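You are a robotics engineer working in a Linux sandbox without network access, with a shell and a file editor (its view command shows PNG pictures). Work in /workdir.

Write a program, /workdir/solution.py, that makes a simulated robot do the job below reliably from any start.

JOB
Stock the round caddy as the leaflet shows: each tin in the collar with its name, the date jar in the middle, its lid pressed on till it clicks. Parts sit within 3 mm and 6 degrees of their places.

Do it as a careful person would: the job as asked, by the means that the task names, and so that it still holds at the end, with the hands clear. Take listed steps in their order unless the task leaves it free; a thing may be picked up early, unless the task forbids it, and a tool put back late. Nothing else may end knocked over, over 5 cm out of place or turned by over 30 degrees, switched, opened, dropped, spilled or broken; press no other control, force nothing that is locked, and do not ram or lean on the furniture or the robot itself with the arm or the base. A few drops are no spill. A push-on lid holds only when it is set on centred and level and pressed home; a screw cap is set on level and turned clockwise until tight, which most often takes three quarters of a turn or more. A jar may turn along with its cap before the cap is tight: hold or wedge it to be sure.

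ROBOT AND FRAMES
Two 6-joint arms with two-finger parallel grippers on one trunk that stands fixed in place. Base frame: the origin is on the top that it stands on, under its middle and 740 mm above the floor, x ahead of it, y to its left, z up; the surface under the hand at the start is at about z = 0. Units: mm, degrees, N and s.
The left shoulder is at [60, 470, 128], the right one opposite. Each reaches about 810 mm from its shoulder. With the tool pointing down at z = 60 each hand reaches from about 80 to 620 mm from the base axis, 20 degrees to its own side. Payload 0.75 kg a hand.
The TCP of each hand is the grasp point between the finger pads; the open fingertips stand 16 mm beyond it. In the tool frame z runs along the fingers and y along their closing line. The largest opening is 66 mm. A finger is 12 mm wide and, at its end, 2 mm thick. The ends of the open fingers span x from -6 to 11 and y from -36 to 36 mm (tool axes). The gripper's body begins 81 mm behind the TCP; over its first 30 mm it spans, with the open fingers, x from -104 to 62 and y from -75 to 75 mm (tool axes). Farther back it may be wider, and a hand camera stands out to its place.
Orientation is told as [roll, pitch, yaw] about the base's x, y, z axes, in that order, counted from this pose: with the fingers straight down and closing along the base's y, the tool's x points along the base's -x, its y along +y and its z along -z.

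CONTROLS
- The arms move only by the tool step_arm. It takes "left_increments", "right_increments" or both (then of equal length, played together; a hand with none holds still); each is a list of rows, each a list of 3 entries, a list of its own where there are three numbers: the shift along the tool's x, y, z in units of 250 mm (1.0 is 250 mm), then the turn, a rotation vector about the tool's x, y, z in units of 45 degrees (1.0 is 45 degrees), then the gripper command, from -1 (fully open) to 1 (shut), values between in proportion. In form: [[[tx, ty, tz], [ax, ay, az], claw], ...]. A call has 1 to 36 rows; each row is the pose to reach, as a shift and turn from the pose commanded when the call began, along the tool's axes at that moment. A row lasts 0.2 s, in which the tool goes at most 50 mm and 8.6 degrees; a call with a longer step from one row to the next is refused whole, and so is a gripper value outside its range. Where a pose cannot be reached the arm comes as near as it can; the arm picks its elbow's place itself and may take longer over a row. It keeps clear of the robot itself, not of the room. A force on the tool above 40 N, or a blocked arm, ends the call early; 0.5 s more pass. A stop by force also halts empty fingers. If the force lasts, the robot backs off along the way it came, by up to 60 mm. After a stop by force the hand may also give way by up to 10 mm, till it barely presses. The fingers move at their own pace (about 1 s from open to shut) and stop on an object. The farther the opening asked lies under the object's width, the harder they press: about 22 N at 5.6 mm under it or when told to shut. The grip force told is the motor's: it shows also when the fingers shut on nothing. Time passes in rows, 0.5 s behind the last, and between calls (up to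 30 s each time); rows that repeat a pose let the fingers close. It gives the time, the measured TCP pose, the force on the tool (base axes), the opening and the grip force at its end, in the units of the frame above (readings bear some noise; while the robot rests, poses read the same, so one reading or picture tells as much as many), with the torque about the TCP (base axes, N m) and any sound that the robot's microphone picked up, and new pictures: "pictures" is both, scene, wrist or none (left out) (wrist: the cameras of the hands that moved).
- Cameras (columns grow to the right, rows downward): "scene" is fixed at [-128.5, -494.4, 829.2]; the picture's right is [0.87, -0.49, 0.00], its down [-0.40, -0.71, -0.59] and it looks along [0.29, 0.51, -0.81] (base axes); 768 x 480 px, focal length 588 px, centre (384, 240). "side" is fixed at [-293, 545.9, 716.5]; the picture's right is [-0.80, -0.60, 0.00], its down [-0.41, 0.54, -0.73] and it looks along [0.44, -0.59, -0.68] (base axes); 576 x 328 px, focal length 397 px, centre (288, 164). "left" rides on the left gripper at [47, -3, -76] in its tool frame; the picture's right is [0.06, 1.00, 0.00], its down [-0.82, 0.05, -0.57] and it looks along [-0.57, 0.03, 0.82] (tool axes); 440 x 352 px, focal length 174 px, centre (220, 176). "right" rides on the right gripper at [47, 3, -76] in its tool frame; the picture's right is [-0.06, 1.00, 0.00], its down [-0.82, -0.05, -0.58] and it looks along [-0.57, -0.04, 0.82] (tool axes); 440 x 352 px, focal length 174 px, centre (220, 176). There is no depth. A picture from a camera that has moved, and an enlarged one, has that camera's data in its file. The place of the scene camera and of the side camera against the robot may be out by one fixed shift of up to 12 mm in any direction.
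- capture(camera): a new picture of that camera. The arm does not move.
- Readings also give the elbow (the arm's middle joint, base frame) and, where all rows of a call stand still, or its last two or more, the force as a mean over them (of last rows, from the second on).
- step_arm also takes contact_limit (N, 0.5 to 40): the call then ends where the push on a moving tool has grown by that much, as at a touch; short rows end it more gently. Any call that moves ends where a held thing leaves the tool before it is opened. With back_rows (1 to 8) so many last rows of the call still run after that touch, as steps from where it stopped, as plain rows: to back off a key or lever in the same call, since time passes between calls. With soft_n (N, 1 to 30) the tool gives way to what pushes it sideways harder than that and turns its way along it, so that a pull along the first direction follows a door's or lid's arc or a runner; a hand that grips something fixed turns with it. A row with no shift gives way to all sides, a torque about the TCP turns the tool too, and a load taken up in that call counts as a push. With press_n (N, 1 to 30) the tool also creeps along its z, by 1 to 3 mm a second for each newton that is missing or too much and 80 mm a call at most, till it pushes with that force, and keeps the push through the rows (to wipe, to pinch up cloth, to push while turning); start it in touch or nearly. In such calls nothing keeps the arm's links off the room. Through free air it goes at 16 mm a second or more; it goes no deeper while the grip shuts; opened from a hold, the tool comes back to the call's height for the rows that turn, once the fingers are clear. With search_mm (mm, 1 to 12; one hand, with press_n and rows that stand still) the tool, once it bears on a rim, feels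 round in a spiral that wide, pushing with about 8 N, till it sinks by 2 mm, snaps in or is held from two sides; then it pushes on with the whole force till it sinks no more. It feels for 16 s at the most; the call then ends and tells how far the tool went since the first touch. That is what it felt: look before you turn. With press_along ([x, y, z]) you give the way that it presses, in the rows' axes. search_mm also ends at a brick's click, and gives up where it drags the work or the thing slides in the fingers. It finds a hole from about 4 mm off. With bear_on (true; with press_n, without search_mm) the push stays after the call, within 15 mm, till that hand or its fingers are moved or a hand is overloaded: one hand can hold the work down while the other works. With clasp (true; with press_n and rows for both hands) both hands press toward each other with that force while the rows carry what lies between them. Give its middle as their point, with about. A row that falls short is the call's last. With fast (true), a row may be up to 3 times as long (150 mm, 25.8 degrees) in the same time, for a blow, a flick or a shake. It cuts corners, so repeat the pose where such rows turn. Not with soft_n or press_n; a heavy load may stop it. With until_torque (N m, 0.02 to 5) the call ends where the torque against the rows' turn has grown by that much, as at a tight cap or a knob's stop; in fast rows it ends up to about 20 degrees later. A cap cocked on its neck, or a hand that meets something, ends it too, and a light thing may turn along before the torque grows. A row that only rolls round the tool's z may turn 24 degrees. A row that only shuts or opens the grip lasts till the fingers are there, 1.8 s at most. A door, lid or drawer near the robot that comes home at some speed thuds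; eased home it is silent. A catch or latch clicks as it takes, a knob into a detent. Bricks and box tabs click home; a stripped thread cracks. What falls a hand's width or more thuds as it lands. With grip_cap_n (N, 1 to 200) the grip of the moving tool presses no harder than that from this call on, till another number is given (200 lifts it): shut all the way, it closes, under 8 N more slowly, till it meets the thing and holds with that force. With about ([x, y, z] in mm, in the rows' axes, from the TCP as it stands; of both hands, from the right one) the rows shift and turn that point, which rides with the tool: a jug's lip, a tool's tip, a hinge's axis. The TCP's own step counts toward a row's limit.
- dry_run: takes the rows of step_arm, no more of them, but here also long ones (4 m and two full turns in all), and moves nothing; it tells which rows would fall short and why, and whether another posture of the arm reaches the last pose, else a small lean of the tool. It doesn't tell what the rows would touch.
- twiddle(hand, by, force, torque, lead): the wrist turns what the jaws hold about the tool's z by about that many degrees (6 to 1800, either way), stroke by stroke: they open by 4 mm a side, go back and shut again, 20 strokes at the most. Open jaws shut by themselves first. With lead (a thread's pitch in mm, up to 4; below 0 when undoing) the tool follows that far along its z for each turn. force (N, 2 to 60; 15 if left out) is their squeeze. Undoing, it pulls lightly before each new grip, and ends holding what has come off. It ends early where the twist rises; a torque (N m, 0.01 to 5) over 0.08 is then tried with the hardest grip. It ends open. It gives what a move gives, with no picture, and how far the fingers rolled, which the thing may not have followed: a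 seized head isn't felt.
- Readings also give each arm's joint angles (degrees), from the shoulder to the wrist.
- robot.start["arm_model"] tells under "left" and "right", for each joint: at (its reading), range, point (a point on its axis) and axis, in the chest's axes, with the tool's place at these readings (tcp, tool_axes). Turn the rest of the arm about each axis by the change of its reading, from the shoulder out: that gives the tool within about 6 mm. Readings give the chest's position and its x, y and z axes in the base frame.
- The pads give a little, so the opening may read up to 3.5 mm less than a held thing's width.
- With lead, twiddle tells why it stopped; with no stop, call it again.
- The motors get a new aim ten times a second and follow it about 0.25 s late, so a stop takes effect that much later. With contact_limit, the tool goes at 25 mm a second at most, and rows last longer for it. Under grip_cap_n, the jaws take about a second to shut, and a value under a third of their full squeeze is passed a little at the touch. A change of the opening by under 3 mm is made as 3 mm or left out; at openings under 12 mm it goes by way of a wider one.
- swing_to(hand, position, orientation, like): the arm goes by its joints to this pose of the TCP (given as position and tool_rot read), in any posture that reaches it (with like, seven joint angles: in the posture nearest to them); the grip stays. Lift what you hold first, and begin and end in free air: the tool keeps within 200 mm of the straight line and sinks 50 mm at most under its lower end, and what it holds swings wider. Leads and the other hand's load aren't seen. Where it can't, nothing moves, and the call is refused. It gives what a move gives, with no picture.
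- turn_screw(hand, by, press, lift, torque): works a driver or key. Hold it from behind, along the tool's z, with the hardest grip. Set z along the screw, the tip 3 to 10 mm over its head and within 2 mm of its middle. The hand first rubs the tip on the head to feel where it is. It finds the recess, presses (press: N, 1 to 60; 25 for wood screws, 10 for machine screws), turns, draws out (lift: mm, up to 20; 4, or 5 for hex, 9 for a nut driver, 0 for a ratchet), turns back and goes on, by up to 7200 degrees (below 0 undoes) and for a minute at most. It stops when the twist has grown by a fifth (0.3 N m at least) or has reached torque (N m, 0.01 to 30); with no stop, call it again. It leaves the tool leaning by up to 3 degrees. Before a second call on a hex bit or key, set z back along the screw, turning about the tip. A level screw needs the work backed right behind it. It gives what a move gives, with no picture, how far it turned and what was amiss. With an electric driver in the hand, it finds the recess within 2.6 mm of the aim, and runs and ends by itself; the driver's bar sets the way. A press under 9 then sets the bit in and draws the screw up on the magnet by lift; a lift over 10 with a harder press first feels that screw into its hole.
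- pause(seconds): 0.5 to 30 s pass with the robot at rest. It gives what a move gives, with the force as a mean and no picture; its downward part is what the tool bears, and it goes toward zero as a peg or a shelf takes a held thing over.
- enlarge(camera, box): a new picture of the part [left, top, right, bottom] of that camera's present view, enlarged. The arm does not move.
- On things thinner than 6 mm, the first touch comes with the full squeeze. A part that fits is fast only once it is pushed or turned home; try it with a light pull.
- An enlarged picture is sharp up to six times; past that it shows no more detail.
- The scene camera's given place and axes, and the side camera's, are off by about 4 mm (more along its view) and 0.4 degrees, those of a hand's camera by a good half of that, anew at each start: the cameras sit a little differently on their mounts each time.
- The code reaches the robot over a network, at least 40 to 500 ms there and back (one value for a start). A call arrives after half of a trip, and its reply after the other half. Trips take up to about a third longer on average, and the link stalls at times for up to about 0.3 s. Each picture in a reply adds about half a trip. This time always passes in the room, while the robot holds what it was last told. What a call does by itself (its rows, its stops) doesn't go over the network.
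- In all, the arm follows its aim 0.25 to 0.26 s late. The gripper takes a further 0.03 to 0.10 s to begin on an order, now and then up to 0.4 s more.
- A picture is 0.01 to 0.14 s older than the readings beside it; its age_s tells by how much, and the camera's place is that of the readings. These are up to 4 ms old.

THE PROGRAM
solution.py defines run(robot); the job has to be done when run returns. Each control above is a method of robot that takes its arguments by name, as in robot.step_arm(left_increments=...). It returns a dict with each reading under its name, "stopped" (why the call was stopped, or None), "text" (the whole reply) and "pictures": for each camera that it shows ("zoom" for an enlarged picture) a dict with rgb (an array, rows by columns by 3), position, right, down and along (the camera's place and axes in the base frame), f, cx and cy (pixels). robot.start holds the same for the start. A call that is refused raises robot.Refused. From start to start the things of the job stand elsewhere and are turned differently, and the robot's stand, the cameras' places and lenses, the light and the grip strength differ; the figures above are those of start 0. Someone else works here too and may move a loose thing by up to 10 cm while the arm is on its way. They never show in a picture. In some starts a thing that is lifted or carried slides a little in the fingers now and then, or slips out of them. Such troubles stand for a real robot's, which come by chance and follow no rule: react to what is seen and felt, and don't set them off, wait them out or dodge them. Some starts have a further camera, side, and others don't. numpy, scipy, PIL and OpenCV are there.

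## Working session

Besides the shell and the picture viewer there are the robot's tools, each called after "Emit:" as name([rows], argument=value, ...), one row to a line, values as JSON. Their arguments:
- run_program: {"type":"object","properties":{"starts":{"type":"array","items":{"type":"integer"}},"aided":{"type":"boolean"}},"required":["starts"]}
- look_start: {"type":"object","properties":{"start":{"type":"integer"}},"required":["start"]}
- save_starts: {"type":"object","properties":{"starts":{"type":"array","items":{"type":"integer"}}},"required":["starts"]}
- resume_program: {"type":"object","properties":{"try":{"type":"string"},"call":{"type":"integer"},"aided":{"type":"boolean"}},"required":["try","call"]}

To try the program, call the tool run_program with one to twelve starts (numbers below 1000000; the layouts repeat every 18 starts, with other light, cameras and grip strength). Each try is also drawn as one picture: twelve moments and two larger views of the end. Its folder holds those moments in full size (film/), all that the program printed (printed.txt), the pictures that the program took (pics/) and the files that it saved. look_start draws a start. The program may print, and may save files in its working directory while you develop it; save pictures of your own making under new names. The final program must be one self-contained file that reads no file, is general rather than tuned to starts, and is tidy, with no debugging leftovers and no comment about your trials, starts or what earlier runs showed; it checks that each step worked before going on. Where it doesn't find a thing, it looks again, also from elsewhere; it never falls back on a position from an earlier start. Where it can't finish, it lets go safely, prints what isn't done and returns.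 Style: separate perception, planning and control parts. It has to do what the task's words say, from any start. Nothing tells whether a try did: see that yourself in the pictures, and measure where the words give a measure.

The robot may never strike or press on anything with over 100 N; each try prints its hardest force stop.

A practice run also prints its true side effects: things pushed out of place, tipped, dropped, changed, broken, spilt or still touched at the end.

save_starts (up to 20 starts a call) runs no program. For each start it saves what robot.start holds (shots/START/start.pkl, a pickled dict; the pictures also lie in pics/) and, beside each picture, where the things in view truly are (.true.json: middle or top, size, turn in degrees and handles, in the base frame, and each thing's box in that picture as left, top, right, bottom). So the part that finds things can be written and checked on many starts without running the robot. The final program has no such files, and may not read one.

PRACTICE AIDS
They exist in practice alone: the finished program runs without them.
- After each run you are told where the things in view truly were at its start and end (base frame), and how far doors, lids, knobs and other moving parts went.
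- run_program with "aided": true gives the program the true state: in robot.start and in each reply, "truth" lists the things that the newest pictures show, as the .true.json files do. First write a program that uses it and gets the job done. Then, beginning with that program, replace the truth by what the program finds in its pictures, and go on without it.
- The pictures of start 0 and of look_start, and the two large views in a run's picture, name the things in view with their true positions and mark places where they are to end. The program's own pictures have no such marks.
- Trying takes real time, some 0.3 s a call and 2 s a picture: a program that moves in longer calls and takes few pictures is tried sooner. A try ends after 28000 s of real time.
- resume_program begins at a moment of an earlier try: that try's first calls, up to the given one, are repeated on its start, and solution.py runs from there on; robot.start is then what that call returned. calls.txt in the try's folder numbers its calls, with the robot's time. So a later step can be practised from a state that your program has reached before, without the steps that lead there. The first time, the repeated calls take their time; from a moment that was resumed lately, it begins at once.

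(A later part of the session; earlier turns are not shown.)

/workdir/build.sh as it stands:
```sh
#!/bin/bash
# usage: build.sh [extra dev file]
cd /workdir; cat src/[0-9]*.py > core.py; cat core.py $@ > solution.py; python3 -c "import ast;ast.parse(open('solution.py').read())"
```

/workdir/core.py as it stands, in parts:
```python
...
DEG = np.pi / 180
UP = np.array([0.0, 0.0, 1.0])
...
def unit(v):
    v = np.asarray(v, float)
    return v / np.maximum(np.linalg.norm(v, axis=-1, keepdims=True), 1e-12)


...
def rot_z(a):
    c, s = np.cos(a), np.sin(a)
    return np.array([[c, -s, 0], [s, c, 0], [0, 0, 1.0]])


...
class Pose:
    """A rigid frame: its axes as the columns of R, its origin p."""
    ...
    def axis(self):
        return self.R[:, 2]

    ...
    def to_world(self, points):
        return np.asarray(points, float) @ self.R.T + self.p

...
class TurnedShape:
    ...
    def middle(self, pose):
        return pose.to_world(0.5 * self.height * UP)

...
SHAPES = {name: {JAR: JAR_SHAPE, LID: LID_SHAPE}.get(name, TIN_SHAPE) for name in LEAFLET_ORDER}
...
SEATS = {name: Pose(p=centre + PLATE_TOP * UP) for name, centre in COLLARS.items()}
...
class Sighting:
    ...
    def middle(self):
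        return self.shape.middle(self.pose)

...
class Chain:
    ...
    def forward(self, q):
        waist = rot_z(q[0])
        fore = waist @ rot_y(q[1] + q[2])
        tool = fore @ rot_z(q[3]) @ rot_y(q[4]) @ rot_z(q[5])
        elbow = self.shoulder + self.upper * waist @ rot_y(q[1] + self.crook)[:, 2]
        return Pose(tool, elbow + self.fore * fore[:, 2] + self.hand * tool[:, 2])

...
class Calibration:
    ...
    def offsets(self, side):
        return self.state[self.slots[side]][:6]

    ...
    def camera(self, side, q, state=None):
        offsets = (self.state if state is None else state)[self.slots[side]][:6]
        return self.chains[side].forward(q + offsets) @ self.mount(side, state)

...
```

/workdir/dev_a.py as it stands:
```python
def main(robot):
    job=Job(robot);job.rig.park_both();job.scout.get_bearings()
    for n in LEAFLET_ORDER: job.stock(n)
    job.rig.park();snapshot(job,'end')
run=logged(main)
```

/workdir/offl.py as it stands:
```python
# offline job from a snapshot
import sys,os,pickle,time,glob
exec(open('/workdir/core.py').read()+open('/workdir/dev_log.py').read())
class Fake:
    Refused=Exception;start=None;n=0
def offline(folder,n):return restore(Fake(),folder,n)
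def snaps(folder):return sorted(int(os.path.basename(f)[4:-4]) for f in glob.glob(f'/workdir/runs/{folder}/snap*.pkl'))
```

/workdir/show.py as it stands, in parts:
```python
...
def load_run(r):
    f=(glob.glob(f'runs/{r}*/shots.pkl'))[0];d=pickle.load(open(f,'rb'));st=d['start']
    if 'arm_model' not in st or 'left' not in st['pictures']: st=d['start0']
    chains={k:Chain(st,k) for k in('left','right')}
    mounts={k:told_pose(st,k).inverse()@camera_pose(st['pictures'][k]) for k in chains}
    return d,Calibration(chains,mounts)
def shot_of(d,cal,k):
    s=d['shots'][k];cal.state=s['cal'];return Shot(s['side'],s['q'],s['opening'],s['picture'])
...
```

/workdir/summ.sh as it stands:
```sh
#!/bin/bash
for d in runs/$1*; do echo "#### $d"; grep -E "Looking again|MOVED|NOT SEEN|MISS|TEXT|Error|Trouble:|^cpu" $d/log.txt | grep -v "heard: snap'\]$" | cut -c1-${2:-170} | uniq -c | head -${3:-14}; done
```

View /workdir/v/a.png

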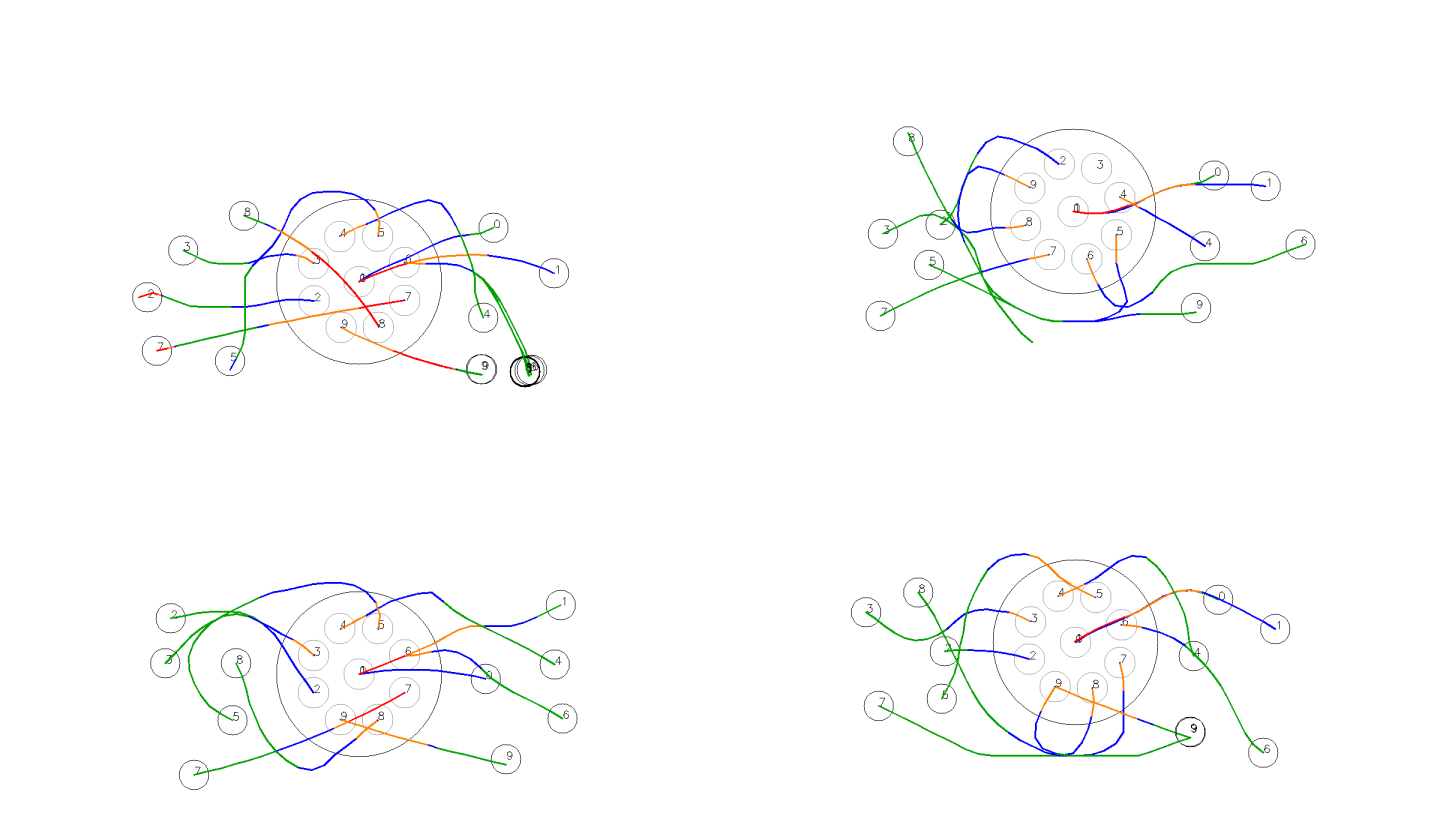

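Emit:
run_program(starts=[36,37,38,39,40,41,42,43,44,45,46,47], aided=true)

```text
start 36: the program ran to its end; ended at 784 s after 302 calls; force stops 0; side effects: none; picture: runs/021_start36/film.png
truly, at the start (base frame, mm): round caddy middle [209.0, -1.0, 16.0], turned -89.0 degrees; walnut tin middle [59.0, -209.0, 28.0], turned -58.0 degrees; sesame tin middle [317.0, 193.0, 33.0], turned -33.0 degrees; coconut tin middle [94.0, 336.0, 33.0], turned -124.0 degrees; cardamom tin middle [57.0, -288.0, 28.0], turned 98.0 degrees; ghee tin middle [70.0, 217.0, 31.0], turned -13.0 degrees; pumpkin seed tin middle [151.0, -208.0, 33.0], turned -156.0 degrees; cashew tin middle [261.0, 294.0, 33.0], turned 72.0 degrees; pistachio tin middle [183.0, 362.0, 30.0], turned -23.0 degrees; date jar middle [301.0, -224.0, 43.0], turned -113.0 degrees; date jar lid middle [226.0, -324.0, 28.0], turned 32.0 degrees; leaflet middle [480.0, -75.0, 133.0], turned -92.0 degrees; jar board middle [205.0, -265.0, 5.0], turned -90.0 degrees; tin board middle [205.0, 265.0, 5.0], turned -90.0 degrees
truly, at the end (base frame, mm): round caddy middle [209.0, -1.0, 16.0], turned -89.0 degrees; walnut tin middle [133.0, 30.0, 43.0], turned -95.0 degrees; sesame tin middle [134.0, -33.0, 43.0], turned -48.0 degrees; coconut tin middle [179.0, -78.0, 43.0], turned 131.0 degrees; cardamom tin middle [242.0, -77.0, 43.0], turned 52.0 degrees; ghee tin middle [285.0, -32.0, 43.0], turned 43.0 degrees; pumpkin seed tin middle [284.0, 32.0, 43.0], turned 136.0 degrees; cashew tin middle [239.0, 75.0, 43.0], turned -26.0 degrees; pistachio tin middle [177.0, 74.0, 43.0], turned -55.0 degrees; date jar middle [209.0, -1.0, 53.0], turned -75.0 degrees; date jar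 lid middle [209.0, -1.0, 97.0], turned 69.0 degrees; tin board middle [205.0, 265.0, 5.0], turned -90.0 degrees; jar board middle [205.0, -265.0, 5.0], turned -90.0 degrees

start 37: the program ran to its end; ended at 846 s after 330 calls; force stops 0; side effects: none; picture: runs/021_start37/film.png
truly, at the start (base frame, mm): round caddy middle [352.0, 48.0, 16.0], turned -90.0 degrees; walnut tin middle [213.0, -177.0, 29.0], turned -118.0 degrees; sesame tin middle [372.0, 230.0, 33.0], turned 92.0 degrees; coconut tin middle [222.0, 442.0, 23.0], turned 179.0 degrees; cardamom tin middle [256.0, -313.0, 31.0], turned -50.0 degrees; ghee tin middle [287.0, 257.0, 33.0], turned -8.0 degrees; pumpkin seed tin middle [384.0, -139.0, 33.0], turned 76.0 degrees; cashew tin middle [356.0, 370.0, 33.0], turned -97.0 degrees; pistachio tin middle [445.0, 363.0, 33.0], turned 47.0 degrees; date jar middle [477.0, -227.0, 43.0], turned -83.0 degrees; date jar lid middle [366.0, -253.0, 28.0], turned 16.0 degrees; jar board middle [354.0, -216.0, 5.0], turned -89.0 degrees; tin board middle [344.0, 305.0, 5.0], turned -87.0 degrees; leaflet middle [642.0, 37.0, 133.0], turned -91.0 degrees
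truly, at the end (base frame, mm): round caddy middle [352.0, 48.0, 16.0], turned -90.0 degrees; walnut tin middle [275.0, 80.0, 43.0], turned -168.0 degrees; sesame tin middle [275.0, 17.0, 43.0], turned 108.0 degrees; coconut tin middle [320.0, -28.0, 43.0], turned 22.0 degrees; cardamom tin middle [382.0, -27.0, 43.0], turned 23.0 degrees; ghee tin middle [427.0, 17.0, 43.0], turned -14.0 degrees; pumpkin seed tin middle [428.0, 78.0, 43.0], turned 165.0 degrees; cashew tin middle [384.0, 124.0, 43.0], turned -52.0 degrees; pistachio tin middle [321.0, 123.0, 43.0], turned 9.0 degrees; date jar middle [352.0, 49.0, 53.0], turned -53.0 degrees; date jar lid middle [352.0, 49.0, 97.0], turned 38.0 degrees; tin board middle [344.0, 305.0, 5.0], turned -87.0 degrees; jar board middle [354.0, -216.0, 5.0], turned -89.0 degrees

start 38: the program ran to its end; ended at 879 s after 400 calls; force stops 0; side effects: none; picture: runs/021_start38/film.png
truly, at the start (base frame, mm): round caddy middle [305.0, 100.0, 16.0], turned -90.0 degrees; walnut tin middle [191.0, -68.0, 30.0], turned 86.0 degrees; sesame tin middle [359.0, 319.0, 33.0], turned 11.0 degrees; coconut tin middle [211.0, 433.0, 33.0], turned 26.0 degrees; cardamom tin middle [258.0, -306.0, 23.0], turned -151.0 degrees; ghee tin middle [250.0, 331.0, 33.0], turned 85.0 degrees; pumpkin seed tin middle [262.0, -85.0, 33.0], turned 170.0 degrees; cashew tin middle [410.0, 432.0, 33.0], turned -109.0 degrees; pistachio tin middle [319.0, 405.0, 33.0], turned -84.0 degrees; date jar middle [429.0, -100.0, 43.0], turned 100.0 degrees; date jar lid middle [376.0, -204.0, 28.0], turned 162.0 degrees; jar board middle [305.0, -165.0, 5.0], turned -90.0 degrees; tin board middle [315.0, 380.0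, 5.0], turned -78.0 degrees; leaflet middle [586.0, 52.0, 133.0], turned -90.0 degrees
truly, at the end (base frame, mm): round caddy middle [305.0, 100.0, 16.0], turned -90.0 degrees; walnut tin middle [229.0, 132.0, 43.0], turned 31.0 degrees; sesame tin middle [229.0, 68.0, 43.0], turned 18.0 degrees; coconut tin middle [273.0, 24.0, 43.0], turned -93.0 degrees; cardamom tin middle [337.0, 25.0, 43.0], turned -129.0 degrees; ghee tin middle [381.0, 69.0, 43.0], turned 70.0 degrees; pumpkin seed tin middle [380.0, 132.0, 43.0], turned -129.0 degrees; cashew tin middle [336.0, 175.0, 43.0], turned -79.0 degrees; pistachio tin middle [274.0, 176.0, 43.0], turned -122.0 degrees; date jar middle [305.0, 101.0, 53.0], turned 121.0 degrees; date jar lid middle [305.0, 101.0, 97.0], turned 169.0 degrees; tin board middle [315.0, 380.0, 5.0], turned -78.0 degrees; jar board middle [305.0, -165.0, 5.0], turned -90.0 degrees

start 39: the program ran to its end; ended at 1015 s after 387 calls; force stops 0; side effects: none; picture: runs/021_start39/film.png
truly, at the start (base frame, mm): round caddy middle [319.0, 11.0, 16.0], turned 174.0 degrees; walnut tin middle [152.0, -194.0, 27.0], turned -131.0 degrees; sesame tin middle [441.0, 286.0, 30.0], turned 50.0 degrees; coconut tin middle [144.0, 331.0, 23.0], turned 57.0 degrees; cardamom tin middle [263.0, -372.0, 28.0], turned 44.0 degrees; ghee tin middle [229.0, 251.0, 33.0], turned -6.0 degrees; pumpkin seed tin middle [260.0, -209.0, 33.0], turned -144.0 degrees; cashew tin middle [281.0, 327.0, 33.0], turned 2.0 degrees; pistachio tin middle [296.0, 232.0, 33.0], turned -90.0 degrees; date jar middle [378.0, -223.0, 43.0], turned 149.0 degrees; date jar lid middle [360.0, -310.0, 28.0], turned 90.0 degrees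; jar board middle [305.0, -265.0, 5.0], turned -90.0 degrees; leaflet middle [589.0, 83.0, 133.0], turned -90.0 degrees; tin board middle [305.0, 265.0, 5.0], turned -90.0 degrees
truly, at the end (base frame, mm): round caddy middle [319.0, 11.0, 16.0], turned 174.0 degrees; walnut tin middle [359.0, 82.0, 43.0], turned -79.0 degrees; sesame tin middle [296.0, 89.0, 43.0], turned 92.0 degrees; coconut tin middle [247.0, 50.0, 43.0], turned 49.0 degrees; cardamom tin middle [240.0, -12.0, 43.0], turned -13.0 degrees; ghee tin middle [279.0, -61.0, 43.0], turned 16.0 degrees; pumpkin seed tin middle [343.0, -67.0, 43.0], turned -136.0 degrees; cashew tin middle [392.0, -29.0, 43.0], turned -48.0 degrees; pistachio tin middle [398.0, 35.0, 43.0], turned -121.0 degrees; date jar middle [319.0, 11.0, 53.0], turned 173.0 degrees; date jar lid middle [319.0, 11.0, 97.0], turned 121.0 degrees; tin board middle [305.0, 265.0, 5.0], turned -90.0 degrees; jar board middle [305.0, -265.0, 5.0], turned -90.0 degrees

start 40: the program ran to its end; ended at 834 s after 332 calls; force stops 0; side effects: none; picture: runs/021_start40/film.png
truly, at the start (base frame, mm): round caddy middle [355.0, 50.0, 16.0], turned -90.0 degrees; walnut tin middle [208.0, -131.0, 28.0], turned -8.0 degrees; sesame tin middle [496.0, 339.0, 29.0], turned -44.0 degrees; coconut tin middle [211.0, 347.0, 29.0], turned -76.0 degrees; cardamom tin middle [231.0, -341.0, 23.0], turned -113.0 degrees; ghee tin middle [350.0, 260.0, 33.0], turned 129.0 degrees; pumpkin seed tin middle [297.0, -193.0, 33.0], turned 55.0 degrees; cashew tin middle [388.0, 361.0, 33.0], turned 134.0 degrees; pistachio tin middle [306.0, 384.0, 33.0], turned -103.0 degrees; date jar middle [400.0, -153.0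, 43.0], turned 47.0 degrees; date jar lid middle [386.0, -284.0, 28.0], turned 157.0 degrees; tin board middle [355.0, 315.0, 5.0], turned -90.0 degrees; jar board middle [355.0, -215.0, 5.0], turned -90.0 degrees; leaflet middle [618.0, 75.0, 133.0], turned -90.0 degrees
truly, at the end (base frame, mm): round caddy middle [355.0, 50.0, 16.0], turned -90.0 degrees; walnut tin middle [279.0, 82.0, 43.0], turned -32.0 degrees; sesame tin middle [280.0, 18.0, 43.0], turned -65.0 degrees; coconut tin middle [324.0, -26.0, 43.0], turned -165.0 degrees; cardamom tin middle [387.0, -26.0, 43.0], turned -99.0 degrees; ghee tin middle [431.0, 19.0, 43.0], turned 114.0 degrees; pumpkin seed tin middle [431.0, 81.0, 43.0], turned 138.0 degrees; cashew tin middle [386.0, 126.0, 43.0], turned 172.0 degrees; pistachio tin middle [324.0, 126.0, 43.0], turned -134.0 degrees; date jar middle [355.0, 50.0, 53.0], turned 62.0 degrees; date jar lid middle [355.0, 50.0, 97.0], turned -173.0 degrees; tin board middle [355.0, 315.0, 5.0], turned -90.0 degrees; jar board middle [355.0, -215.0, 5.0], turned -90.0 degrees

start 41: the program ran to its end; ended at 1016 s after 441 calls; force stops 0; side effects: none; picture: runs/021_start41/film.png
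truly, at the start (base frame, mm): round caddy middle [344.0, 50.0, 16.0], turned 94.0 degrees; walnut tin middle [241.0, -167.0, 33.0], turned 28.0 degrees; sesame tin middle [473.0, 269.0, 33.0], turned 44.0 degrees; coconut tin middle [202.0, 374.0, 27.0], turned -33.0 degrees; cardamom tin middle [245.0, -314.0, 29.0], turned -61.0 degrees; ghee tin middle [272.0, 273.0, 33.0], turned -90.0 degrees; pumpkin seed tin middle [346.0, -145.0, 33.0], turned -19.0 degrees; cashew tin middle [382.0, 352.0, 33.0], turned -63.0 degrees; pistachio tin middle [355.0, 273.0, 33.0], turned -90.0 degrees; date jar middle [465.0, -166.0, 43.0], turned 30.0 degrees; date jar lid middle [461.0, -274.0, 28.0], turned 28.0 degrees; jar board middle [355.0, -215.0, 5.0], turned -90.0 degrees; tin board middle [355.0, 315.0, 5.0], turned -90.0 degrees; leaflet middle [623.0, 81.0, 133.0], turned -90.0 degrees
truly, at the end (base frame, mm): round caddy middle [345.0, 50.0, 16.0], turned 94.0 degrees; walnut tin middle [423.0, 24.0, 43.0], turned 46.0 degrees; sesame tin middle [417.0, 86.0, 43.0], turned 44.0 degrees; coconut tin middle [371.0, 126.0, 43.0], turned 38.0 degrees; cardamom tin middle [308.0, 123.0, 43.0], turned 8.0 degrees; ghee tin middle [267.0, 75.0, 43.0], turned -105.0 degrees; pumpkin seed tin middle [271.0, 13.0, 43.0], turned -64.0 degrees; cashew tin middle [319.0, -28.0, 43.0], turned -57.0 degrees; pistachio tin middle [380.0, -24.0, 43.0], turned -97.0 degrees; date jar middle [345.0, 50.0, 53.0], turned 51.0 degrees; date jar lid middle [345.0, 50.0, 97.0], turned 67.0 degrees; tin board middle [355.0, 315.0, 5.0], turned -90.0 degrees; jar board middle [355.0, -215.0, 5.0], turned -90.0 degrees

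start 42: the program ran to its end; ended at 765 s after 305 calls; force stops 0; side effects: none; picture: runs/021_start42/film.png
truly, at the start (base frame, mm): round caddy middle [305.0, 0.0, 16.0], turned -90.0 degrees; walnut tin middle [159.0, -209.0, 28.0], turned -59.0 degrees; sesame tin middle [440.0, 207.0, 31.0], turned 150.0 degrees; coconut tin middle [128.0, 336.0, 23.0], turned -37.0 degrees; cardamom tin middle [236.0, -322.0, 33.0], turned 77.0 degrees; ghee tin middle [222.0, 223.0, 33.0], turned -90.0 degrees; pumpkin seed tin middle [315.0, -185.0, 33.0], turned 11.0 degrees; cashew tin middle [417.0, 335.0, 33.0], turned -116.0 degrees; pistachio tin middle [305.0, 223.0, 33.0], turned -90.0 degrees; date jar middle [444.0, -276.0, 40.0], turned -102.0 degrees; date jar lid middle [328.0, -319.0, 28.0], turned 7.0 degrees; jar board middle [305.0, -265.0, 5.0], turned -90.0 degrees; tin board middle [305.0, 265.0, 5.0], turned -90.0 degrees; leaflet middle [586.0, -29.0, 133.0], turned -88.0 degrees
truly, at the end (base frame, mm): round caddy middle [305.0, 0.0, 16.0], turned -90.0 degrees; walnut tin middle [230.0, 31.0, 43.0], turned -89.0 degrees; sesame tin middle [229.0, -31.0, 43.0], turned 66.0 degrees; coconut tin middle [274.0, -76.0, 43.0], turned -179.0 degrees; cardamom tin middle [337.0, -76.0, 43.0], turned 107.0 degrees; ghee tin middle [381.0, -30.0, 43.0], turned -82.0 degrees; pumpkin seed tin middle [382.0, 31.0, 43.0], turned 78.0 degrees; cashew tin middle [337.0, 75.0, 43.0], turned -71.0 degrees; pistachio tin middle [274.0, 76.0, 43.0], turned -105.0 degrees; date jar middle [306.0, 0.0, 53.0], turned -33.0 degrees; date jar lid middle [306.0, 0.0, 97.0], turned 37.0 degrees; tin board middle [305.0, 265.0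, 5.0], turned -90.0 degrees; jar board middle [305.0, -265.0, 5.0], turned -90.0 degrees

start 43: the program ran to its end; ended at 959 s after 377 calls; force stops 0; side effects: none; picture: runs/021_start43/film.png
truly, at the start (base frame, mm): round caddy middle [255.0, 0.0, 16.0], turned -90.0 degrees; walnut tin middle [106.0, -245.0, 28.0], turned -20.0 degrees; sesame tin middle [274.0, 204.0, 33.0], turned -46.0 degrees; coconut tin middle [87.0, 275.0, 23.0], turned -134.0 degrees; cardamom tin middle [179.0, -338.0, 33.0], turned 33.0 degrees; ghee tin middle [179.0, 210.0, 33.0], turned -97.0 degrees; pumpkin seed tin middle [269.0, -326.0, 33.0], turned -25.0 degrees; cashew tin middle [272.0, 321.0, 33.0], turned -97.0 degrees; pistachio tin middle [348.0, 311.0, 33.0], turned 97.0 degrees; date jar middle [246.0, -210.0, 43.0], turned 112.0 degrees; date jar lid middle [366.0, -335.0, 28.0], turned -89.0 degrees; leaflet middle [523.0, -30.0, 133.0], turned -91.0 degrees; tin board middle [267.0, 279.0, 5.0], turned -97.0 degrees; jar board middle [253.0, -275.0, 5.0], turned -88.0 degrees
truly, at the end (base frame, mm): round caddy middle [255.0, 0.0, 16.0], turned -90.0 degrees; walnut tin middle [180.0, 31.0, 43.0], turned -62.0 degrees; sesame tin middle [179.0, -31.0, 43.0], turned -15.0 degrees; coconut tin middle [224.0, -75.0, 43.0], turned 4.0 degrees; cardamom tin middle [287.0, -75.0, 43.0], turned 56.0 degrees; ghee tin middle [330.0, -31.0, 43.0], turned -80.0 degrees; pumpkin seed tin middle [331.0, 32.0, 43.0], turned -70.0 degrees; cashew tin middle [287.0, 75.0, 43.0], turned 165.0 degrees; pistachio tin middle [224.0, 75.0, 43.0], turned 60.0 degrees; date jar middle [255.0, 0.0, 53.0], turned 126.0 degrees; date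 jar lid middle [255.0, 0.0, 97.0], turned -45.0 degrees; tin board middle [267.0, 279.0, 5.0], turned -97.0 degrees; jar board middle [253.0, -275.0, 5.0], turned -88.0 degrees

start 44: the program ran to its end; ended at 1035 s after 458 calls; force stops 0; side effects: none; picture: runs/021_start44/film.png
truly, at the start (base frame, mm): round caddy middle [314.0, 12.0, 16.0], turned -92.0 degrees; walnut tin middle [158.0, -184.0, 28.0], turned 75.0 degrees; sesame tin middle [396.0, 273.0, 33.0], turned -61.0 degrees; coconut tin middle [208.0, 338.0, 33.0], turned 87.0 degrees; cardamom tin middle [132.0, -303.0, 23.0], turned 97.0 degrees; ghee tin middle [219.0, 235.0, 33.0], turned 81.0 degrees; pumpkin seed tin middle [293.0, -185.0, 33.0], turned 83.0 degrees; cashew tin middle [363.0, 360.0, 33.0], turned -122.0 degrees; pistachio tin middle [298.0, 229.0, 33.0], turned -133.0 degrees; date jar middle [388.0, -225.0, 43.0], turned -90.0 degrees; date jar lid middle [338.0, -322.0, 28.0], turned 112.0 degrees; jar board middle [305.0, -265.0, 5.0], turned -90.0 degrees; tin board middle [325.0, 287.0, 5.0], turned -96.0 degrees; leaflet middle [593.0, 40.0, 133.0], turned -90.0 degrees
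truly, at the end (base frame, mm): round caddy middle [314.0, 12.0, 16.0], turned -92.0 degrees; walnut tin middle [240.0, 46.0, 43.0], turned 38.0 degrees; sesame tin middle [238.0, -18.0, 43.0], turned -53.0 degrees; coconut tin middle [281.0, -63.0, 43.0], turned 110.0 degrees; cardamom tin middle [343.0, -64.0, 43.0], turned 96.0 degrees; ghee tin middle [389.0, -21.0, 43.0], turned 87.0 degrees; pumpkin seed tin middle [392.0, 41.0, 43.0], turned 144.0 degrees; cashew tin middle [348.0, 86.0, 43.0], turned -77.0 degrees; pistachio tin middle [286.0, 89.0, 43.0], turned -144.0 degrees; date jar middle [315.0, 12.0, 53.0], turned -71.0 degrees; date jar lid middle [315.0, 12.0, 97.0], turned 142.0 degrees; tin board middle [325.0, 287.0, 5.0], turned -96.0 degrees; jar board middle [305.0, -265.0, 5.0], turned -90.0 degrees

start 45: the program ran to its end; ended at 786 s after 312 calls; force stops 0; side effects: none; picture: runs/021_start45/film.png
truly, at the start (base frame, mm): round caddy middle [305.0, 0.0, 16.0], turned -90.0 degrees; walnut tin middle [195.0, -218.0, 33.0], turned 118.0 degrees; sesame tin middle [359.0, 269.0, 33.0], turned -179.0 degrees; coconut tin middle [187.0, 330.0, 33.0], turned 35.0 degrees; cardamom tin middle [245.0, -360.0, 31.0], turned 45.0 degrees; ghee tin middle [195.0, 183.0, 33.0], turned 173.0 degrees; pumpkin seed tin middle [295.0, -245.0, 33.0], turned 27.0 degrees; cashew tin middle [373.0, 349.0, 33.0], turned -34.0 degrees; pistachio tin middle [289.0, 208.0, 33.0], turned -2.0 degrees; date jar middle [408.0, -212.0, 43.0], turned -92.0 degrees; date jar lid middle [354.0, -327.0, 28.0], turned -169.0 degrees; leaflet middle [561.0, 2.0, 133.0], turned -90.0 degrees; jar board middle [305.0, -265.0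, 5.0], turned -90.0 degrees; tin board middle [305.0, 265.0, 5.0], turned -90.0 degrees
truly, at the end (base frame, mm): round caddy middle [305.0, 0.0, 16.0], turned -90.0 degrees; walnut tin middle [230.0, 31.0, 43.0], turned 135.0 degrees; sesame tin middle [230.0, -32.0, 43.0], turned -164.0 degrees; coconut tin middle [274.0, -75.0, 43.0], turned -116.0 degrees; cardamom tin middle [336.0, -76.0, 43.0], turned 126.0 degrees; ghee tin middle [381.0, -32.0, 43.0], turned -177.0 degrees; pumpkin seed tin middle [382.0, 32.0, 43.0], turned 94.0 degrees; cashew tin middle [337.0, 75.0, 43.0], turned 11.0 degrees; pistachio tin middle [274.0, 76.0, 43.0], turned -7.0 degrees; date jar middle [306.0, 1.0, 53.0], turned -71.0 degrees; date jar lid middle [306.0, 1.0, 97.0], turned -122.0 degrees; jar board middle [305.0, -265.0, 5.0], turned -90.0 degrees; tin board middle [305.0, 265.0, 5.0], turned -90.0 degrees

start 46: the program ran to its end; ended at 879 s after 368 calls; force stops 0; side effects: none; picture: runs/021_start46/film.png
truly, at the start (base frame, mm): round caddy middle [364.0, 33.0, 16.0], turned -89.0 degrees; walnut tin middle [242.0, -206.0, 33.0], turned 19.0 degrees; sesame tin middle [493.0, 330.0, 29.0], turned -100.0 degrees; coconut tin middle [267.0, 421.0, 30.0], turned 22.0 degrees; cardamom tin middle [204.0, -303.0, 23.0], turned 14.0 degrees; ghee tin middle [209.0, 258.0, 29.0], turned -150.0 degrees; pumpkin seed tin middle [354.0, -192.0, 33.0], turned -134.0 degrees; cashew tin middle [350.0, 274.0, 33.0], turned 121.0 degrees; pistachio tin middle [418.0, 350.0, 33.0], turned 178.0 degrees; date jar middle [459.0, -182.0, 43.0], turned 100.0 degrees; date jar lid middle [459.0, -269.0, 28.0], turned -23.0 degrees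; jar board middle [355.0, -215.0, 5.0], turned -90.0 degrees; tin board middle [352.0, 320.0, 5.0], turned -92.0 degrees; leaflet middle [633.0, 45.0, 133.0], turned -90.0 degrees
truly, at the end (base frame, mm): round caddy middle [364.0, 33.0, 16.0], turned -89.0 degrees; walnut tin middle [288.0, 64.0, 43.0], turned 33.0 degrees; sesame tin middle [289.0, 0.0, 43.0], turned -111.0 degrees; coconut tin middle [334.0, -43.0, 43.0], turned -51.0 degrees; cardamom tin middle [397.0, -42.0, 43.0], turned 29.0 degrees; ghee tin middle [441.0, 3.0, 43.0], turned -150.0 degrees; pumpkin seed tin middle [440.0, 65.0, 43.0], turned -22.0 degrees; cashew tin middle [395.0, 109.0, 43.0], turned -178.0 degrees; pistachio tin middle [331.0, 109.0, 43.0], turned 139.0 degrees; date jar middle [364.0, 34.0, 53.0], turned -20.0 degrees; date jar lid middle [364.0, 34.0, 97.0], turned 7.0 degrees; tin board middle [352.0, 320.0, 5.0], turned -92.0 degrees; jar board middle [355.0, -215.0, 5.0], turned -90.0 degrees

start 47: the program ran to its end; ended at 878 s after 388 calls; force stops 0; side effects: none; picture: runs/021_start47/film.png
truly, at the start (base frame, mm): round caddy middle [305.0, 0.0, 16.0], turned -90.0 degrees; walnut tin middle [209.0, -181.0, 33.0], turned 6.0 degrees; sesame tin middle [383.0, 226.0, 33.0], turned 79.0 degrees; coconut tin middle [213.0, 381.0, 23.0], turned -151.0 degrees; cardamom tin middle [141.0, -327.0, 23.0], turned -122.0 degrees; ghee tin middle [219.0, 221.0, 33.0], turned -94.0 degrees; pumpkin seed tin middle [305.0, -223.0, 33.0], turned -90.0 degrees; cashew tin middle [337.0, 332.0, 33.0], turned -144.0 degrees; pistachio tin middle [296.0, 239.0, 33.0], turned 81.0 degrees; date jar middle [423.0, -189.0, 43.0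], turned -179.0 degrees; date jar lid middle [404.0, -291.0, 28.0], turned -126.0 degrees; leaflet middle [583.0, -21.0, 133.0], turned -88.0 degrees; tin board middle [305.0, 257.0, 5.0], turned -94.0 degrees; jar board middle [305.0, -265.0, 5.0], turned -90.0 degrees
truly, at the end (base frame, mm): round caddy middle [305.0, 0.0, 16.0], turned -90.0 degrees; walnut tin middle [230.0, 32.0, 43.0], turned 5.0 degrees; sesame tin middle [230.0, -32.0, 43.0], turned 94.0 degrees; coconut tin middle [273.0, -76.0, 43.0], turned 36.0 degrees; cardamom tin middle [337.0, -76.0, 43.0], turned -180.0 degrees; ghee tin middle [381.0, -32.0, 43.0], turned -96.0 degrees; pumpkin seed tin middle [381.0, 31.0, 43.0], turned -22.0 degrees; cashew tin middle [335.0, 76.0, 43.0], turned -98.0 degrees; pistachio tin middle [273.0, 75.0, 43.0], turned 63.0 degrees; date jar middle [305.0, 0.0, 53.0], turned -156.0 degrees; date jar lid middle [305.0, 0.0, 97.0], turned -94.0 degrees; jar board middle [305.0, -265.0, 5.0], turned -90.0 degrees; tin board middle [305.0, 257.0, 5.0], turned -94.0 degrees
```

```bash
cd /workdir; ./summ.sh 021 150 12
```

```text
#### runs/021_start36
      1       MISS [1.3 1.9 7.9]
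      1 cpu 25.196234784999998
#### runs/021_start37
      1       MISS [ 2.2  0.6 -8.5]
      1       MISS [-0.1  0.4 10.8]
      1       MISS [1.1 1.5 8. ]
      1       MISS [-0.1  0.9 10. ]
      1 cpu 27.201429541
#### runs/021_start38
      1       MISS [ 2.4  1.7 -8.8]
      1       MISS [-0.8 -0.7 15. ]
      1       MISS [  0.3   0.7 -11.3]
      1       MISS [ 0.3 -2.  11.6]
      1       MISS [ 1.9  1.5 12.6]
      1       MISS [ 1.2 -0.5  9. ]
      1       MISS [-3.3  2.5  6.2]
      1 cpu 29.906335129000002
#### runs/021_start39
      1       MISS [-0.  -0.  10.8]
      1       MISS [ 1.   0.3 -9. ]
      1       TEXT 275 ['stopped in row 10 (right hand): the held thing left the tool; the commanded pose is now the measured one']
      1       MISS [  9.9 208.   10.9]
      1 Looking again: the right arm did not finish its move (stopped in row 10 (right hand): the held thing left the tool; the commanded pose is now the meas
      1 cpu 31.778391164
#### runs/021_start40
      1       MISS [ 2.7  1.3 -7.2]
      1       MISS [-0.6 -1.1 11. ]
      1       MISS [ 0.3  1.8 -8.9]
      1       MISS [-1.  -1.7  8.9]
      1 cpu 27.664743939
#### runs/021_start41
      1       MISS [ 0.4  2.4 -9.2]
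      1       MISS [-1.   0.  11.4]
      1       MISS [  0.5   2.2 -10.3]
      1       MISS [-2.2 -1.9  7.1]
      1       MISS [ 4.8 -1.3 -1.2]
      1       TEXT 326 ["left hand out of reach, approached as far as the arm can: row 5 (row 5: the arm would meet the robot's body; short by 3.0 mm and 0.0 
      1 Looking again: the left arm did not finish its move (out of reach).
      1 cpu 30.190022619
#### runs/021_start42
      1       MISS [  1.2  -1.2 -10.1]
      1       MISS [ 0.2 -0.6 13.5]
      1       MISS [-0.8 -2.3 10. ]
      1       MISS [-0.8  0.3  8.8]
      1       MISS [-0.1  1.1  8.5]
      1 NOT SEEN SEATED date jar lid
      1 cpu 26.508869285
#### runs/021_start43
      1 NOT SEEN SEATED date jar lid
      1 Looking again: the coconut is not where it was.
      1 cpu 27.351428391000002
#### runs/021_start44
      1       MISS [ 2.4  1.4 -8.8]
      1       MISS [-1.1 -2.1 15.8]
      1       MISS [-1.7 -4.2 13.9]
      1       MISS [0.2 0.3 9.5]
      1       MISS [ -1.7  -3.5 -11.1]
      1       MISS [-1.6 -3.9 -8.5]
      1       MISS [-2.5 -2.4  8.5]
      1 cpu 30.733415417
#### runs/021_start45
      1       MISS [  2.1  -0.9 -11.3]
      1       MISS [ 0.5  0.3 13.4]
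      1       MISS [ 0.   0.6 -8.9]
      1       MISS [-0.3  1.1 12.1]
      1 NOT SEEN SEATED date jar lid
      1 cpu 25.690849848
#### runs/021_start46
      1       MISS [-0.4 -0.4 11.5]
      1       MISS [ 0.   1.  -9.1]
      1       MISS [-0.2 -3.7  8.1]
      1       MISS [-0.2  0.6  8.9]
      1 cpu 29.361890736
#### runs/021_start47
      1       MISS [ 0.2 -0.7 11.1]
      1       MISS [-1.5  1.3 -9.5]
      1       MISS [ 2.3 -2.4 -7.9]
      1       MISS [-0.5 -0.3 10.5]
      1       MISS [ 0.6 -0.8 -9.6]
      1       MISS [ 1.6  1.4 10.5]
      1 cpu 28.048470676999997
```

```bash
cd /workdir; for d in runs/021*; do awk -v d=$d '/^== call/{s=1;nm=$4} /^ +shot/{k=$2} /MISS/{if(s)print d,nm,"after shot",k,$0}' $d/log.txt; done | cut -c6-120; grep -h -E "^   SEAT" runs/021*/log.txt | awk '{print $2}' | sort | uniq -c; for d in runs/021*; do echo $d $(grep -c lowered $d/log.txt) $(grep lowered $d/log.txt | sed 's/.*\[//;s/\]//' | awk '{if($3>4)printf "%s ",$3}') "| lid" $(awk '/PRESS/{p=1} p&&/SEAT|NOT SEEN/{print;exit}' $d/log.txt); done; grep -h PRESS runs/021*/log.txt | cut -c1-260
```

```text
021_start36 date after shot 30       MISS [1.3 1.9 7.9]
021_start37 date after shot 29       MISS [1.1 1.5 8. ]
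021_start37 pumpkin after shot 61       MISS [-0.1  0.9 10. ]
021_start38 date after shot 29       MISS [ 1.9  1.5 12.6]
021_start38 date after shot 36       MISS [ 1.2 -0.5  9. ]
021_start38 recover after shot 38       MISS [-3.3  2.5  6.2]
021_start39 cardamom after shot 84       MISS [  9.9 208.   10.9]
021_start42 date after shot 28       MISS [-0.1  1.1  8.5]
021_start44 pumpkin after shot 87       MISS [ -1.7  -3.5 -11.1]
021_start44 pumpkin after shot 87       MISS [-1.6 -3.9 -8.5]
021_start44 ghee after shot 95       MISS [-2.5 -2.4  8.5]
021_start47 date after shot 29       MISS [ 1.6  1.4 10.5]
    117 True
runs/021_start36 11 10.5 | lid SEAT True 0.54 [-0.3 0.1 0.9] 0.5
runs/021_start37 13 10.1 9.8 | lid SEAT True 0.44 [-0.7 -1.4 2. ] 0.9
runs/021_start38 11 10.7 | lid SEAT True 0.46 [-0.1 0. 0.6] 0.2
runs/021_start39 14 10.6 8.7 4.2 | lid SEAT True 0.52 [-0.2 -0.1 0.8] 0.4
runs/021_start40 12 10.6 5.3 | lid SEAT True 0.45 [-0. -0.3 0.4] 1.0
runs/021_start41 13 9.4 8.7 | lid SEAT True 0.48 [ 0. -0.5 0.9] 0.8
runs/021_start42 11 8.8 | lid NOT SEEN SEATED date jar lid
runs/021_start43 13 8.6 10.1 5. 10.3 | lid NOT SEEN SEATED date jar lid
runs/021_start44 16 11. 9.3 10.2 12.2 12.5 5.8 11.9 | lid SEAT True 0.56 [ 0.3 -0.1 0.7] 0.9
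runs/021_start45 10 4.3 | lid NOT SEEN SEATED date jar lid
runs/021_start46 14 4.2 9.3 8.7 8.8 | lid SEAT True 0.51 [ 0.3 -0.1 0.9] 0.9
runs/021_start47 12 5.8 8.9 8.9 4.8 5.6 | lid SEAT True 0.54 [-0.4 -0.5 1.3] 0.6
   PRESS ['snap'] [[3.0, 11.0, 9.0], [4.0, 16.0, 12.0], [4.0, 12.0, 14.0]]
   PRESS ['snap'] [[5.0, 10.0, 6.0], [9.0, 15.0, 10.0], [7.0, 12.0, 12.0], [6.0, 11.0, 13.0], [6.0, 10.0, 14.0]]
   PRESS ['snap'] [[6.0, 17.0, 7.0], [8.0, 19.0, 11.0], [6.0, 18.0, 12.0], [6.0, 17.0, 14.0], [5.0, 12.0, 13.0], [5.0, 14.0, 16.0]]
   PRESS ['snap'] [[5.0, 9.0, 4.0], [6.0, 11.0, 5.0], [6.0, 12.0, 8.0], [8.0, 14.0, 13.0], [8.0, 13.0, 13.0], [7.0, 11.0, 16.0], [6.0, 7.0, 14.0]]
   PRESS ['snap'] [[9.0, 15.0, 9.0], [10.0, 17.0, 11.0], [9.0, 17.0, 13.0], [9.0, 15.0, 14.0], [8.0, 15.0, 15.0], [8.0, 14.0, 17.0]]
   PRESS ['snap'] [[-1.0, 0.0, 1.0], [3.0, 4.0, 5.0], [6.0, 12.0, 10.0], [6.0, 11.0, 13.0], [6.0, 11.0, 14.0], [4.0, 9.0, 15.0]]
   PRESS ['snap'] [[5.0, 9.0, 8.0], [7.0, 15.0, 13.0], [6.0, 12.0, 16.0]]
   PRESS ['snap'] [[3.0, 8.0, 6.0], [5.0, 12.0, 12.0], [6.0, 16.0, 14.0], [6.0, 11.0, 14.0]]
   PRESS ['snap'] [[6.0, 9.0, 7.0], [8.0, 15.0, 12.0], [8.0, 13.0, 13.0], [6.0, 11.0, 15.0]]
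   PRESS ['snap'] []
   PRESS ['snap'] [[-1.0, -0.0, 2.0], [7.0, 11.0, 10.0], [8.0, 13.0, 14.0], [8.0, 12.0, 14.0], [8.0, 11.0, 16.0]]
   PRESS ['snap'] [[9.0, 17.0, 11.0], [8.0, 14.0, 13.0], [6.0, 14.0, 15.0], [6.0, 12.0, 16.0]]
```

```bash
cd /workdir; grep -B6 -A8 "Looking again" runs/021_start43/log.txt | cut -c1-170; grep -m1 " parts" runs/021_start38/log.txt | cut -c1-500; grep -B3 -A12 "recover" runs/021_start38/log.txt | cut -c1-150|head -24; for s in 42 43 45; do grep -B3 "NOT SEEN" runs/021_start$s/log.txt | grep shot; done
```

```text
      shot 83 right t=714 [288.9 -74.7  96.2] open 55.5 true ([287.0, -75.0, 43.0], 56.0, 0)
        caddy 0.85 n=249 [0.1 0.  0. ] [-0.  0. -0.] at [255.7   1.5] 0.1
   SEAT True 0.66 [0.7 0.2 0. ] 0.8
== call 283 coconut
  plan coconut left 2.5 tilt 10 final from [ 88.1 276.    0.8] 0
      shot 84 left t=732 [ 85.6 288.8 111.2] open 66.0 true ([21.0, 297.0, 23.0], -136.0, 0)
Looking again: the coconut is not where it was.
== call 287 recover
          straight [ 84.8 295.8 150.6] err [-0.1  0.4 -2.1] [0.3 0.  0.1] F [2.5, -0.1, -1.4]
      shot 85 left t=742 [ 91.9 257.7 203.7] open 66.0 true ([21.0, 297.0, 23.0], -136.0, 0)
      shot 86 left t=746 [153.9 324.  203.7] open 66.0 true ([21.0, 297.0, 23.0], -136.0, 0)
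      shot 87 left t=751 [ 84.2 296.7 205.7] open 66.0 true ([21.0, 297.0, 23.0], -136.0, 0)
      shot 88 left t=756 [ 44.4 295.4 205.2] open 66.0 true ([21.0, 297.0, 23.0], -136.0, 0)
        parts sesame [276.2 206.    8.4] 0 coconut [ 22.2 298.1  -0.6] 0
  plan coconut left 2.8 tilt -10 final from [ 22.2 298.1  -0.6] 0
        parts pumpkin seed [260.9 -85.7  10.3] 0 cashew [409.2 429.6   9.8] 0 pistachio [318.4 403.   10. ] 0 walnut [187.8 -75.7   5.5] 18 ghee [249.6 329.   12.1] 0 sesame [358.  315.9   8.5] 0 coconut [209.6 430.2  11.7] 0 cardamom [ 250.4 -306.    -1.5] 0 date jar [ 428.7 -102.     9.8] 0
        caddy 0.82 n=362 [ 0.  -0.1 -0.1] [-0.1 -0.1 -0. ] at [306.4 100.4] -0.3
   SEAT True 0.64 [-0.6 -1.2  1.2] 0.4
== call 103 date jar lid
== call 103 recover
          straight [297.8  87.3 146.8] err [ 0.1  1.8 -4.1] [-0.   0.   0.1] F [11.1, 27.7, 5.4]
      shot 38 left t=280 [315.5  82.1 207.6] open 66.0 true ([376.0, -204.0, 28.0], 162.0, 0)
      MISS [-3.3  2.5  6.2]
      shot 39 left t=284 [337.9 186.3 199. ] open 66.0 true ([376.0, -204.0, 28.0], 162.0, 0)
      shot 40 left t=288 [232.5 207.3 205.9] open 66.0 true ([376.0, -204.0, 28.0], 162.0, 0)
      shot 41 left t=292 [208.6 109.  207.6] open 66.0 true ([376.0, -204.0, 28.0], 162.0, 0)
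        parts pumpkin seed [265.3 -93.3  -0.1] 0 walnut [191.6 -79.3   5.2] 21
      shot 42 left t=296 [256.2  99.7 217.2] open 66.0 true ([376.0, -204.0, 28.0], 162.0, 0)
      shot 43 left t=301 [398.2 188.4 219.6] open 66.0 true ([376.0, -204.0, 28.0], 162.0, 0)
      shot 44 left t=306 [448.1 366.3 212.3] open 66.0 true ([376.0, -204.0, 28.0], 162.0, 0)
      shot 45 left t=311 [342.3 408.1 214.5] open 66.0 true ([376.0, -204.0, 28.0], 162.0, 0)
      shot 46 left t=316 [273.5 259.9 217.5] open 66.0 true ([376.0, -204.0, 28.0], 162.0, 0)
      shot 39 right t=291 [308.    5.4 151.6] open 31.7 true ([306.0, 1.0, 97.0], 37.0, 0)
      shot 40 right t=304 [256.1   3.4 151.9] open 31.5 true ([255.0, 0.0, 97.0], -45.0, 0)
      shot 40 right t=290 [301.4   1.8 158.7] open 31.5 true ([306.0, 1.0, 97.0], -122.0, 0)
```

```bash
cd /workdir; cat > t_bias.py <<'E'
# error of the last line-up before each lowering: (true part - true seat) - (believed part - believed seat), tool-level axes
from show import *
import os,re
def things(t):return t['things'] if isinstance(t,dict) else t
rows=[]
for r in sorted(glob.glob('runs/'+sys.argv[1]+'*')):
    if not os.path.exists(r+'/shots.pkl'):continue
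    d,cal=load_run(r[5:]);log=open(r+'/log.txt').read().split('\n');k=None;name=None;first=True
    ev={(kind,j):Pose(R,p) for kind,j,h,R,p in d['events']}
    C=[t for s in d['shots'] for t in things(s['truth'] or []) if t['name']=='round caddy']
    for l in log:
        if l.startswith('== call') and 'recover' not in l:name=' '.join(l.split()[3:])
        m=re.match(r' +shot (\d+)',l)
        if m:k=int(m[1])
        if 'lowered' in l and ('caddy',k) in ev and ('hand',k) in ev:
            dz=float(l.split('[')[1].strip(' ]').split()[2])
            sh=shot_of(d,cal,k);tool=cal.chains[sh.side].forward(sh.q+cal.offsets(sh.side));sp=SHAPES[name]
            T={t['name'].replace(' tin',''):t for t in things(d['shots'][k]['truth'])}
            if name not in T or 'round caddy' not in T:continue
            tc=Pose(rot_z((T['round caddy']['yaw']+90)*DEG),np.r_[T['round caddy']['centre'][:2],0])
            true=np.array(T[name]['centre'])-tc.to_world(SEATS[name].p)
            part=tool@ev['hand',k];cad=cal.camera(sh.side,sh.q)@ev['caddy',k]
            bel=sp.middle(part)-cad.to_world(SEATS[name].p)
            y=unit(tool.R[:,1]*[1,1,0]);x=np.cross(y,-UP);e=true-bel
            rows.append([int(r[-2:]),k,sp.height,np.arcsin(tool.axis@x)/DEG,e@x,e@y,e[2],T[name]['tilt'],dz,sh.side=='left'])
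R=np.array(rows);np.save('v/bias.npy',R)
for h in(46,66,33):
  for t in(-30,-20,-10,0,10,20,30):
    m=(R[:,2]==h)&(abs(R[:,3]-t)<=5)
    if m.any():print(h,t,m.sum(),'mean',R[m,4:8].mean(0).round(1),'sd',R[m,4:7].std(0).round(1),'rim',(R[m,8]>6).sum())
for s in np.unique(R[:,0]):
    print(int(s),*['%s %s'%(R[m,4:7].mean(0).round(1),R[m,4:6].std(0).round(1)) for a in(0,1) for m in[(R[:,0]==s)&(R[:,9]==a)&(R[:,2]==46)]])
E
python3 t_bias.py 021
```

```text
46 -20 12 mean [ 0.2 -0.  -0.3  0.4] sd [0.3 0.6 0.4] rim 2
46 -10 25 mean [-0.   0.1 -0.1  0.1] sd [0.5 0.3 0.4] rim 6
46 0 61 mean [-0.1 -0.1 -0.2  0.3] sd [0.8 0.4 0.6] rim 6
46 10 5 mean [-0.2 -0.2 -1.   0.2] sd [0.3 0.4 0.2] rim 0
46 20 6 mean [ 0.7 -0.1  0.9  2.5] sd [1.8 0.5 2.2] rim 0
46 30 1 mean [ 0.1 -0.1 -1.5  1. ] sd [0. 0. 0.] rim 0
66 -20 11 mean [-0.2 -0.1 -0.8  0.3] sd [1.2 0.5 0.5] rim 6
66 -10 4 mean [ 0.1 -0.3 -0.7  0.2] sd [0.8 0.4 0.5] rim 3
66 0 6 mean [-0.  -0.1 -0.2  0.2] sd [0.5 0.4 1.8] rim 1
66 20 1 mean [16.1 -1.8 20.1 26. ] sd [0. 0. 0.] rim 0
33 -30 1 mean [-1.3  0.4 -0.7  2. ] sd [0. 0. 0.] rim 0
33 -20 4 mean [-0.7  0.3 -0.4  0. ] sd [0.3 0.6 0.2] rim 0
33 -10 4 mean [-0.6  0.1  1.1  0. ] sd [0.2 0.2 1.9] rim 0
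33 0 3 mean [0.1 0.1 0.  0.3] sd [0.1 0.3 0.3] rim 0
36 [ 0.1 -0.2 -0.1] [0.2 0.2] [-0.4  0.  -0.7] [0.6 0.4]
37 [-0.1  0.9 -0.5] [0.  0.1] [ 0.  -0.2 -0.2] [0.4 0.4]
38 [ 0.1  0.2 -0.1] [0. 0.] [ 0.   0.1 -0. ] [0.2 0.3]
39 [ 0.1  0.2 -0. ] [0.2 0.2] [0.1 0.1 0.2] [1.3 0.3]
40 [0.  0.4 0.2] [0.3 0.1] [ 0.1 -0.2 -0.1] [0.4 0.3]
41 [-0.1  0.3  0.2] [0.5 0.4] [-0.8 -0.2 -0.7] [1.9 0.3]
42 [ 0.2 -0.3  0.1] [0.2 0.1] [-0.1 -0.3  0.1] [0.4 0.2]
43 [ 0.2  0.1 -0.3] [0.4 0.5] [-0.1  0.1 -0.3] [0.4 0.4]
44 [ 0.2 -0.4 -0.1] [0.2 0.3] [-0.2 -0.3 -0.3] [0.2 0.5]
45 [ 0.1 -0.1 -0.7] [0.2 0.3] [-0.2  0.2 -0.4] [0.3 0.5]
46 [-0.6  0.4 -0.2] [0.3 0.2] [ 0.2  0.  -0.2] [0.5 0.6]
47 [ 1.2 -0.1  1. ] [1.5 0.4] [-0.2 -0.  -0.2] [0.4 0.4]
```

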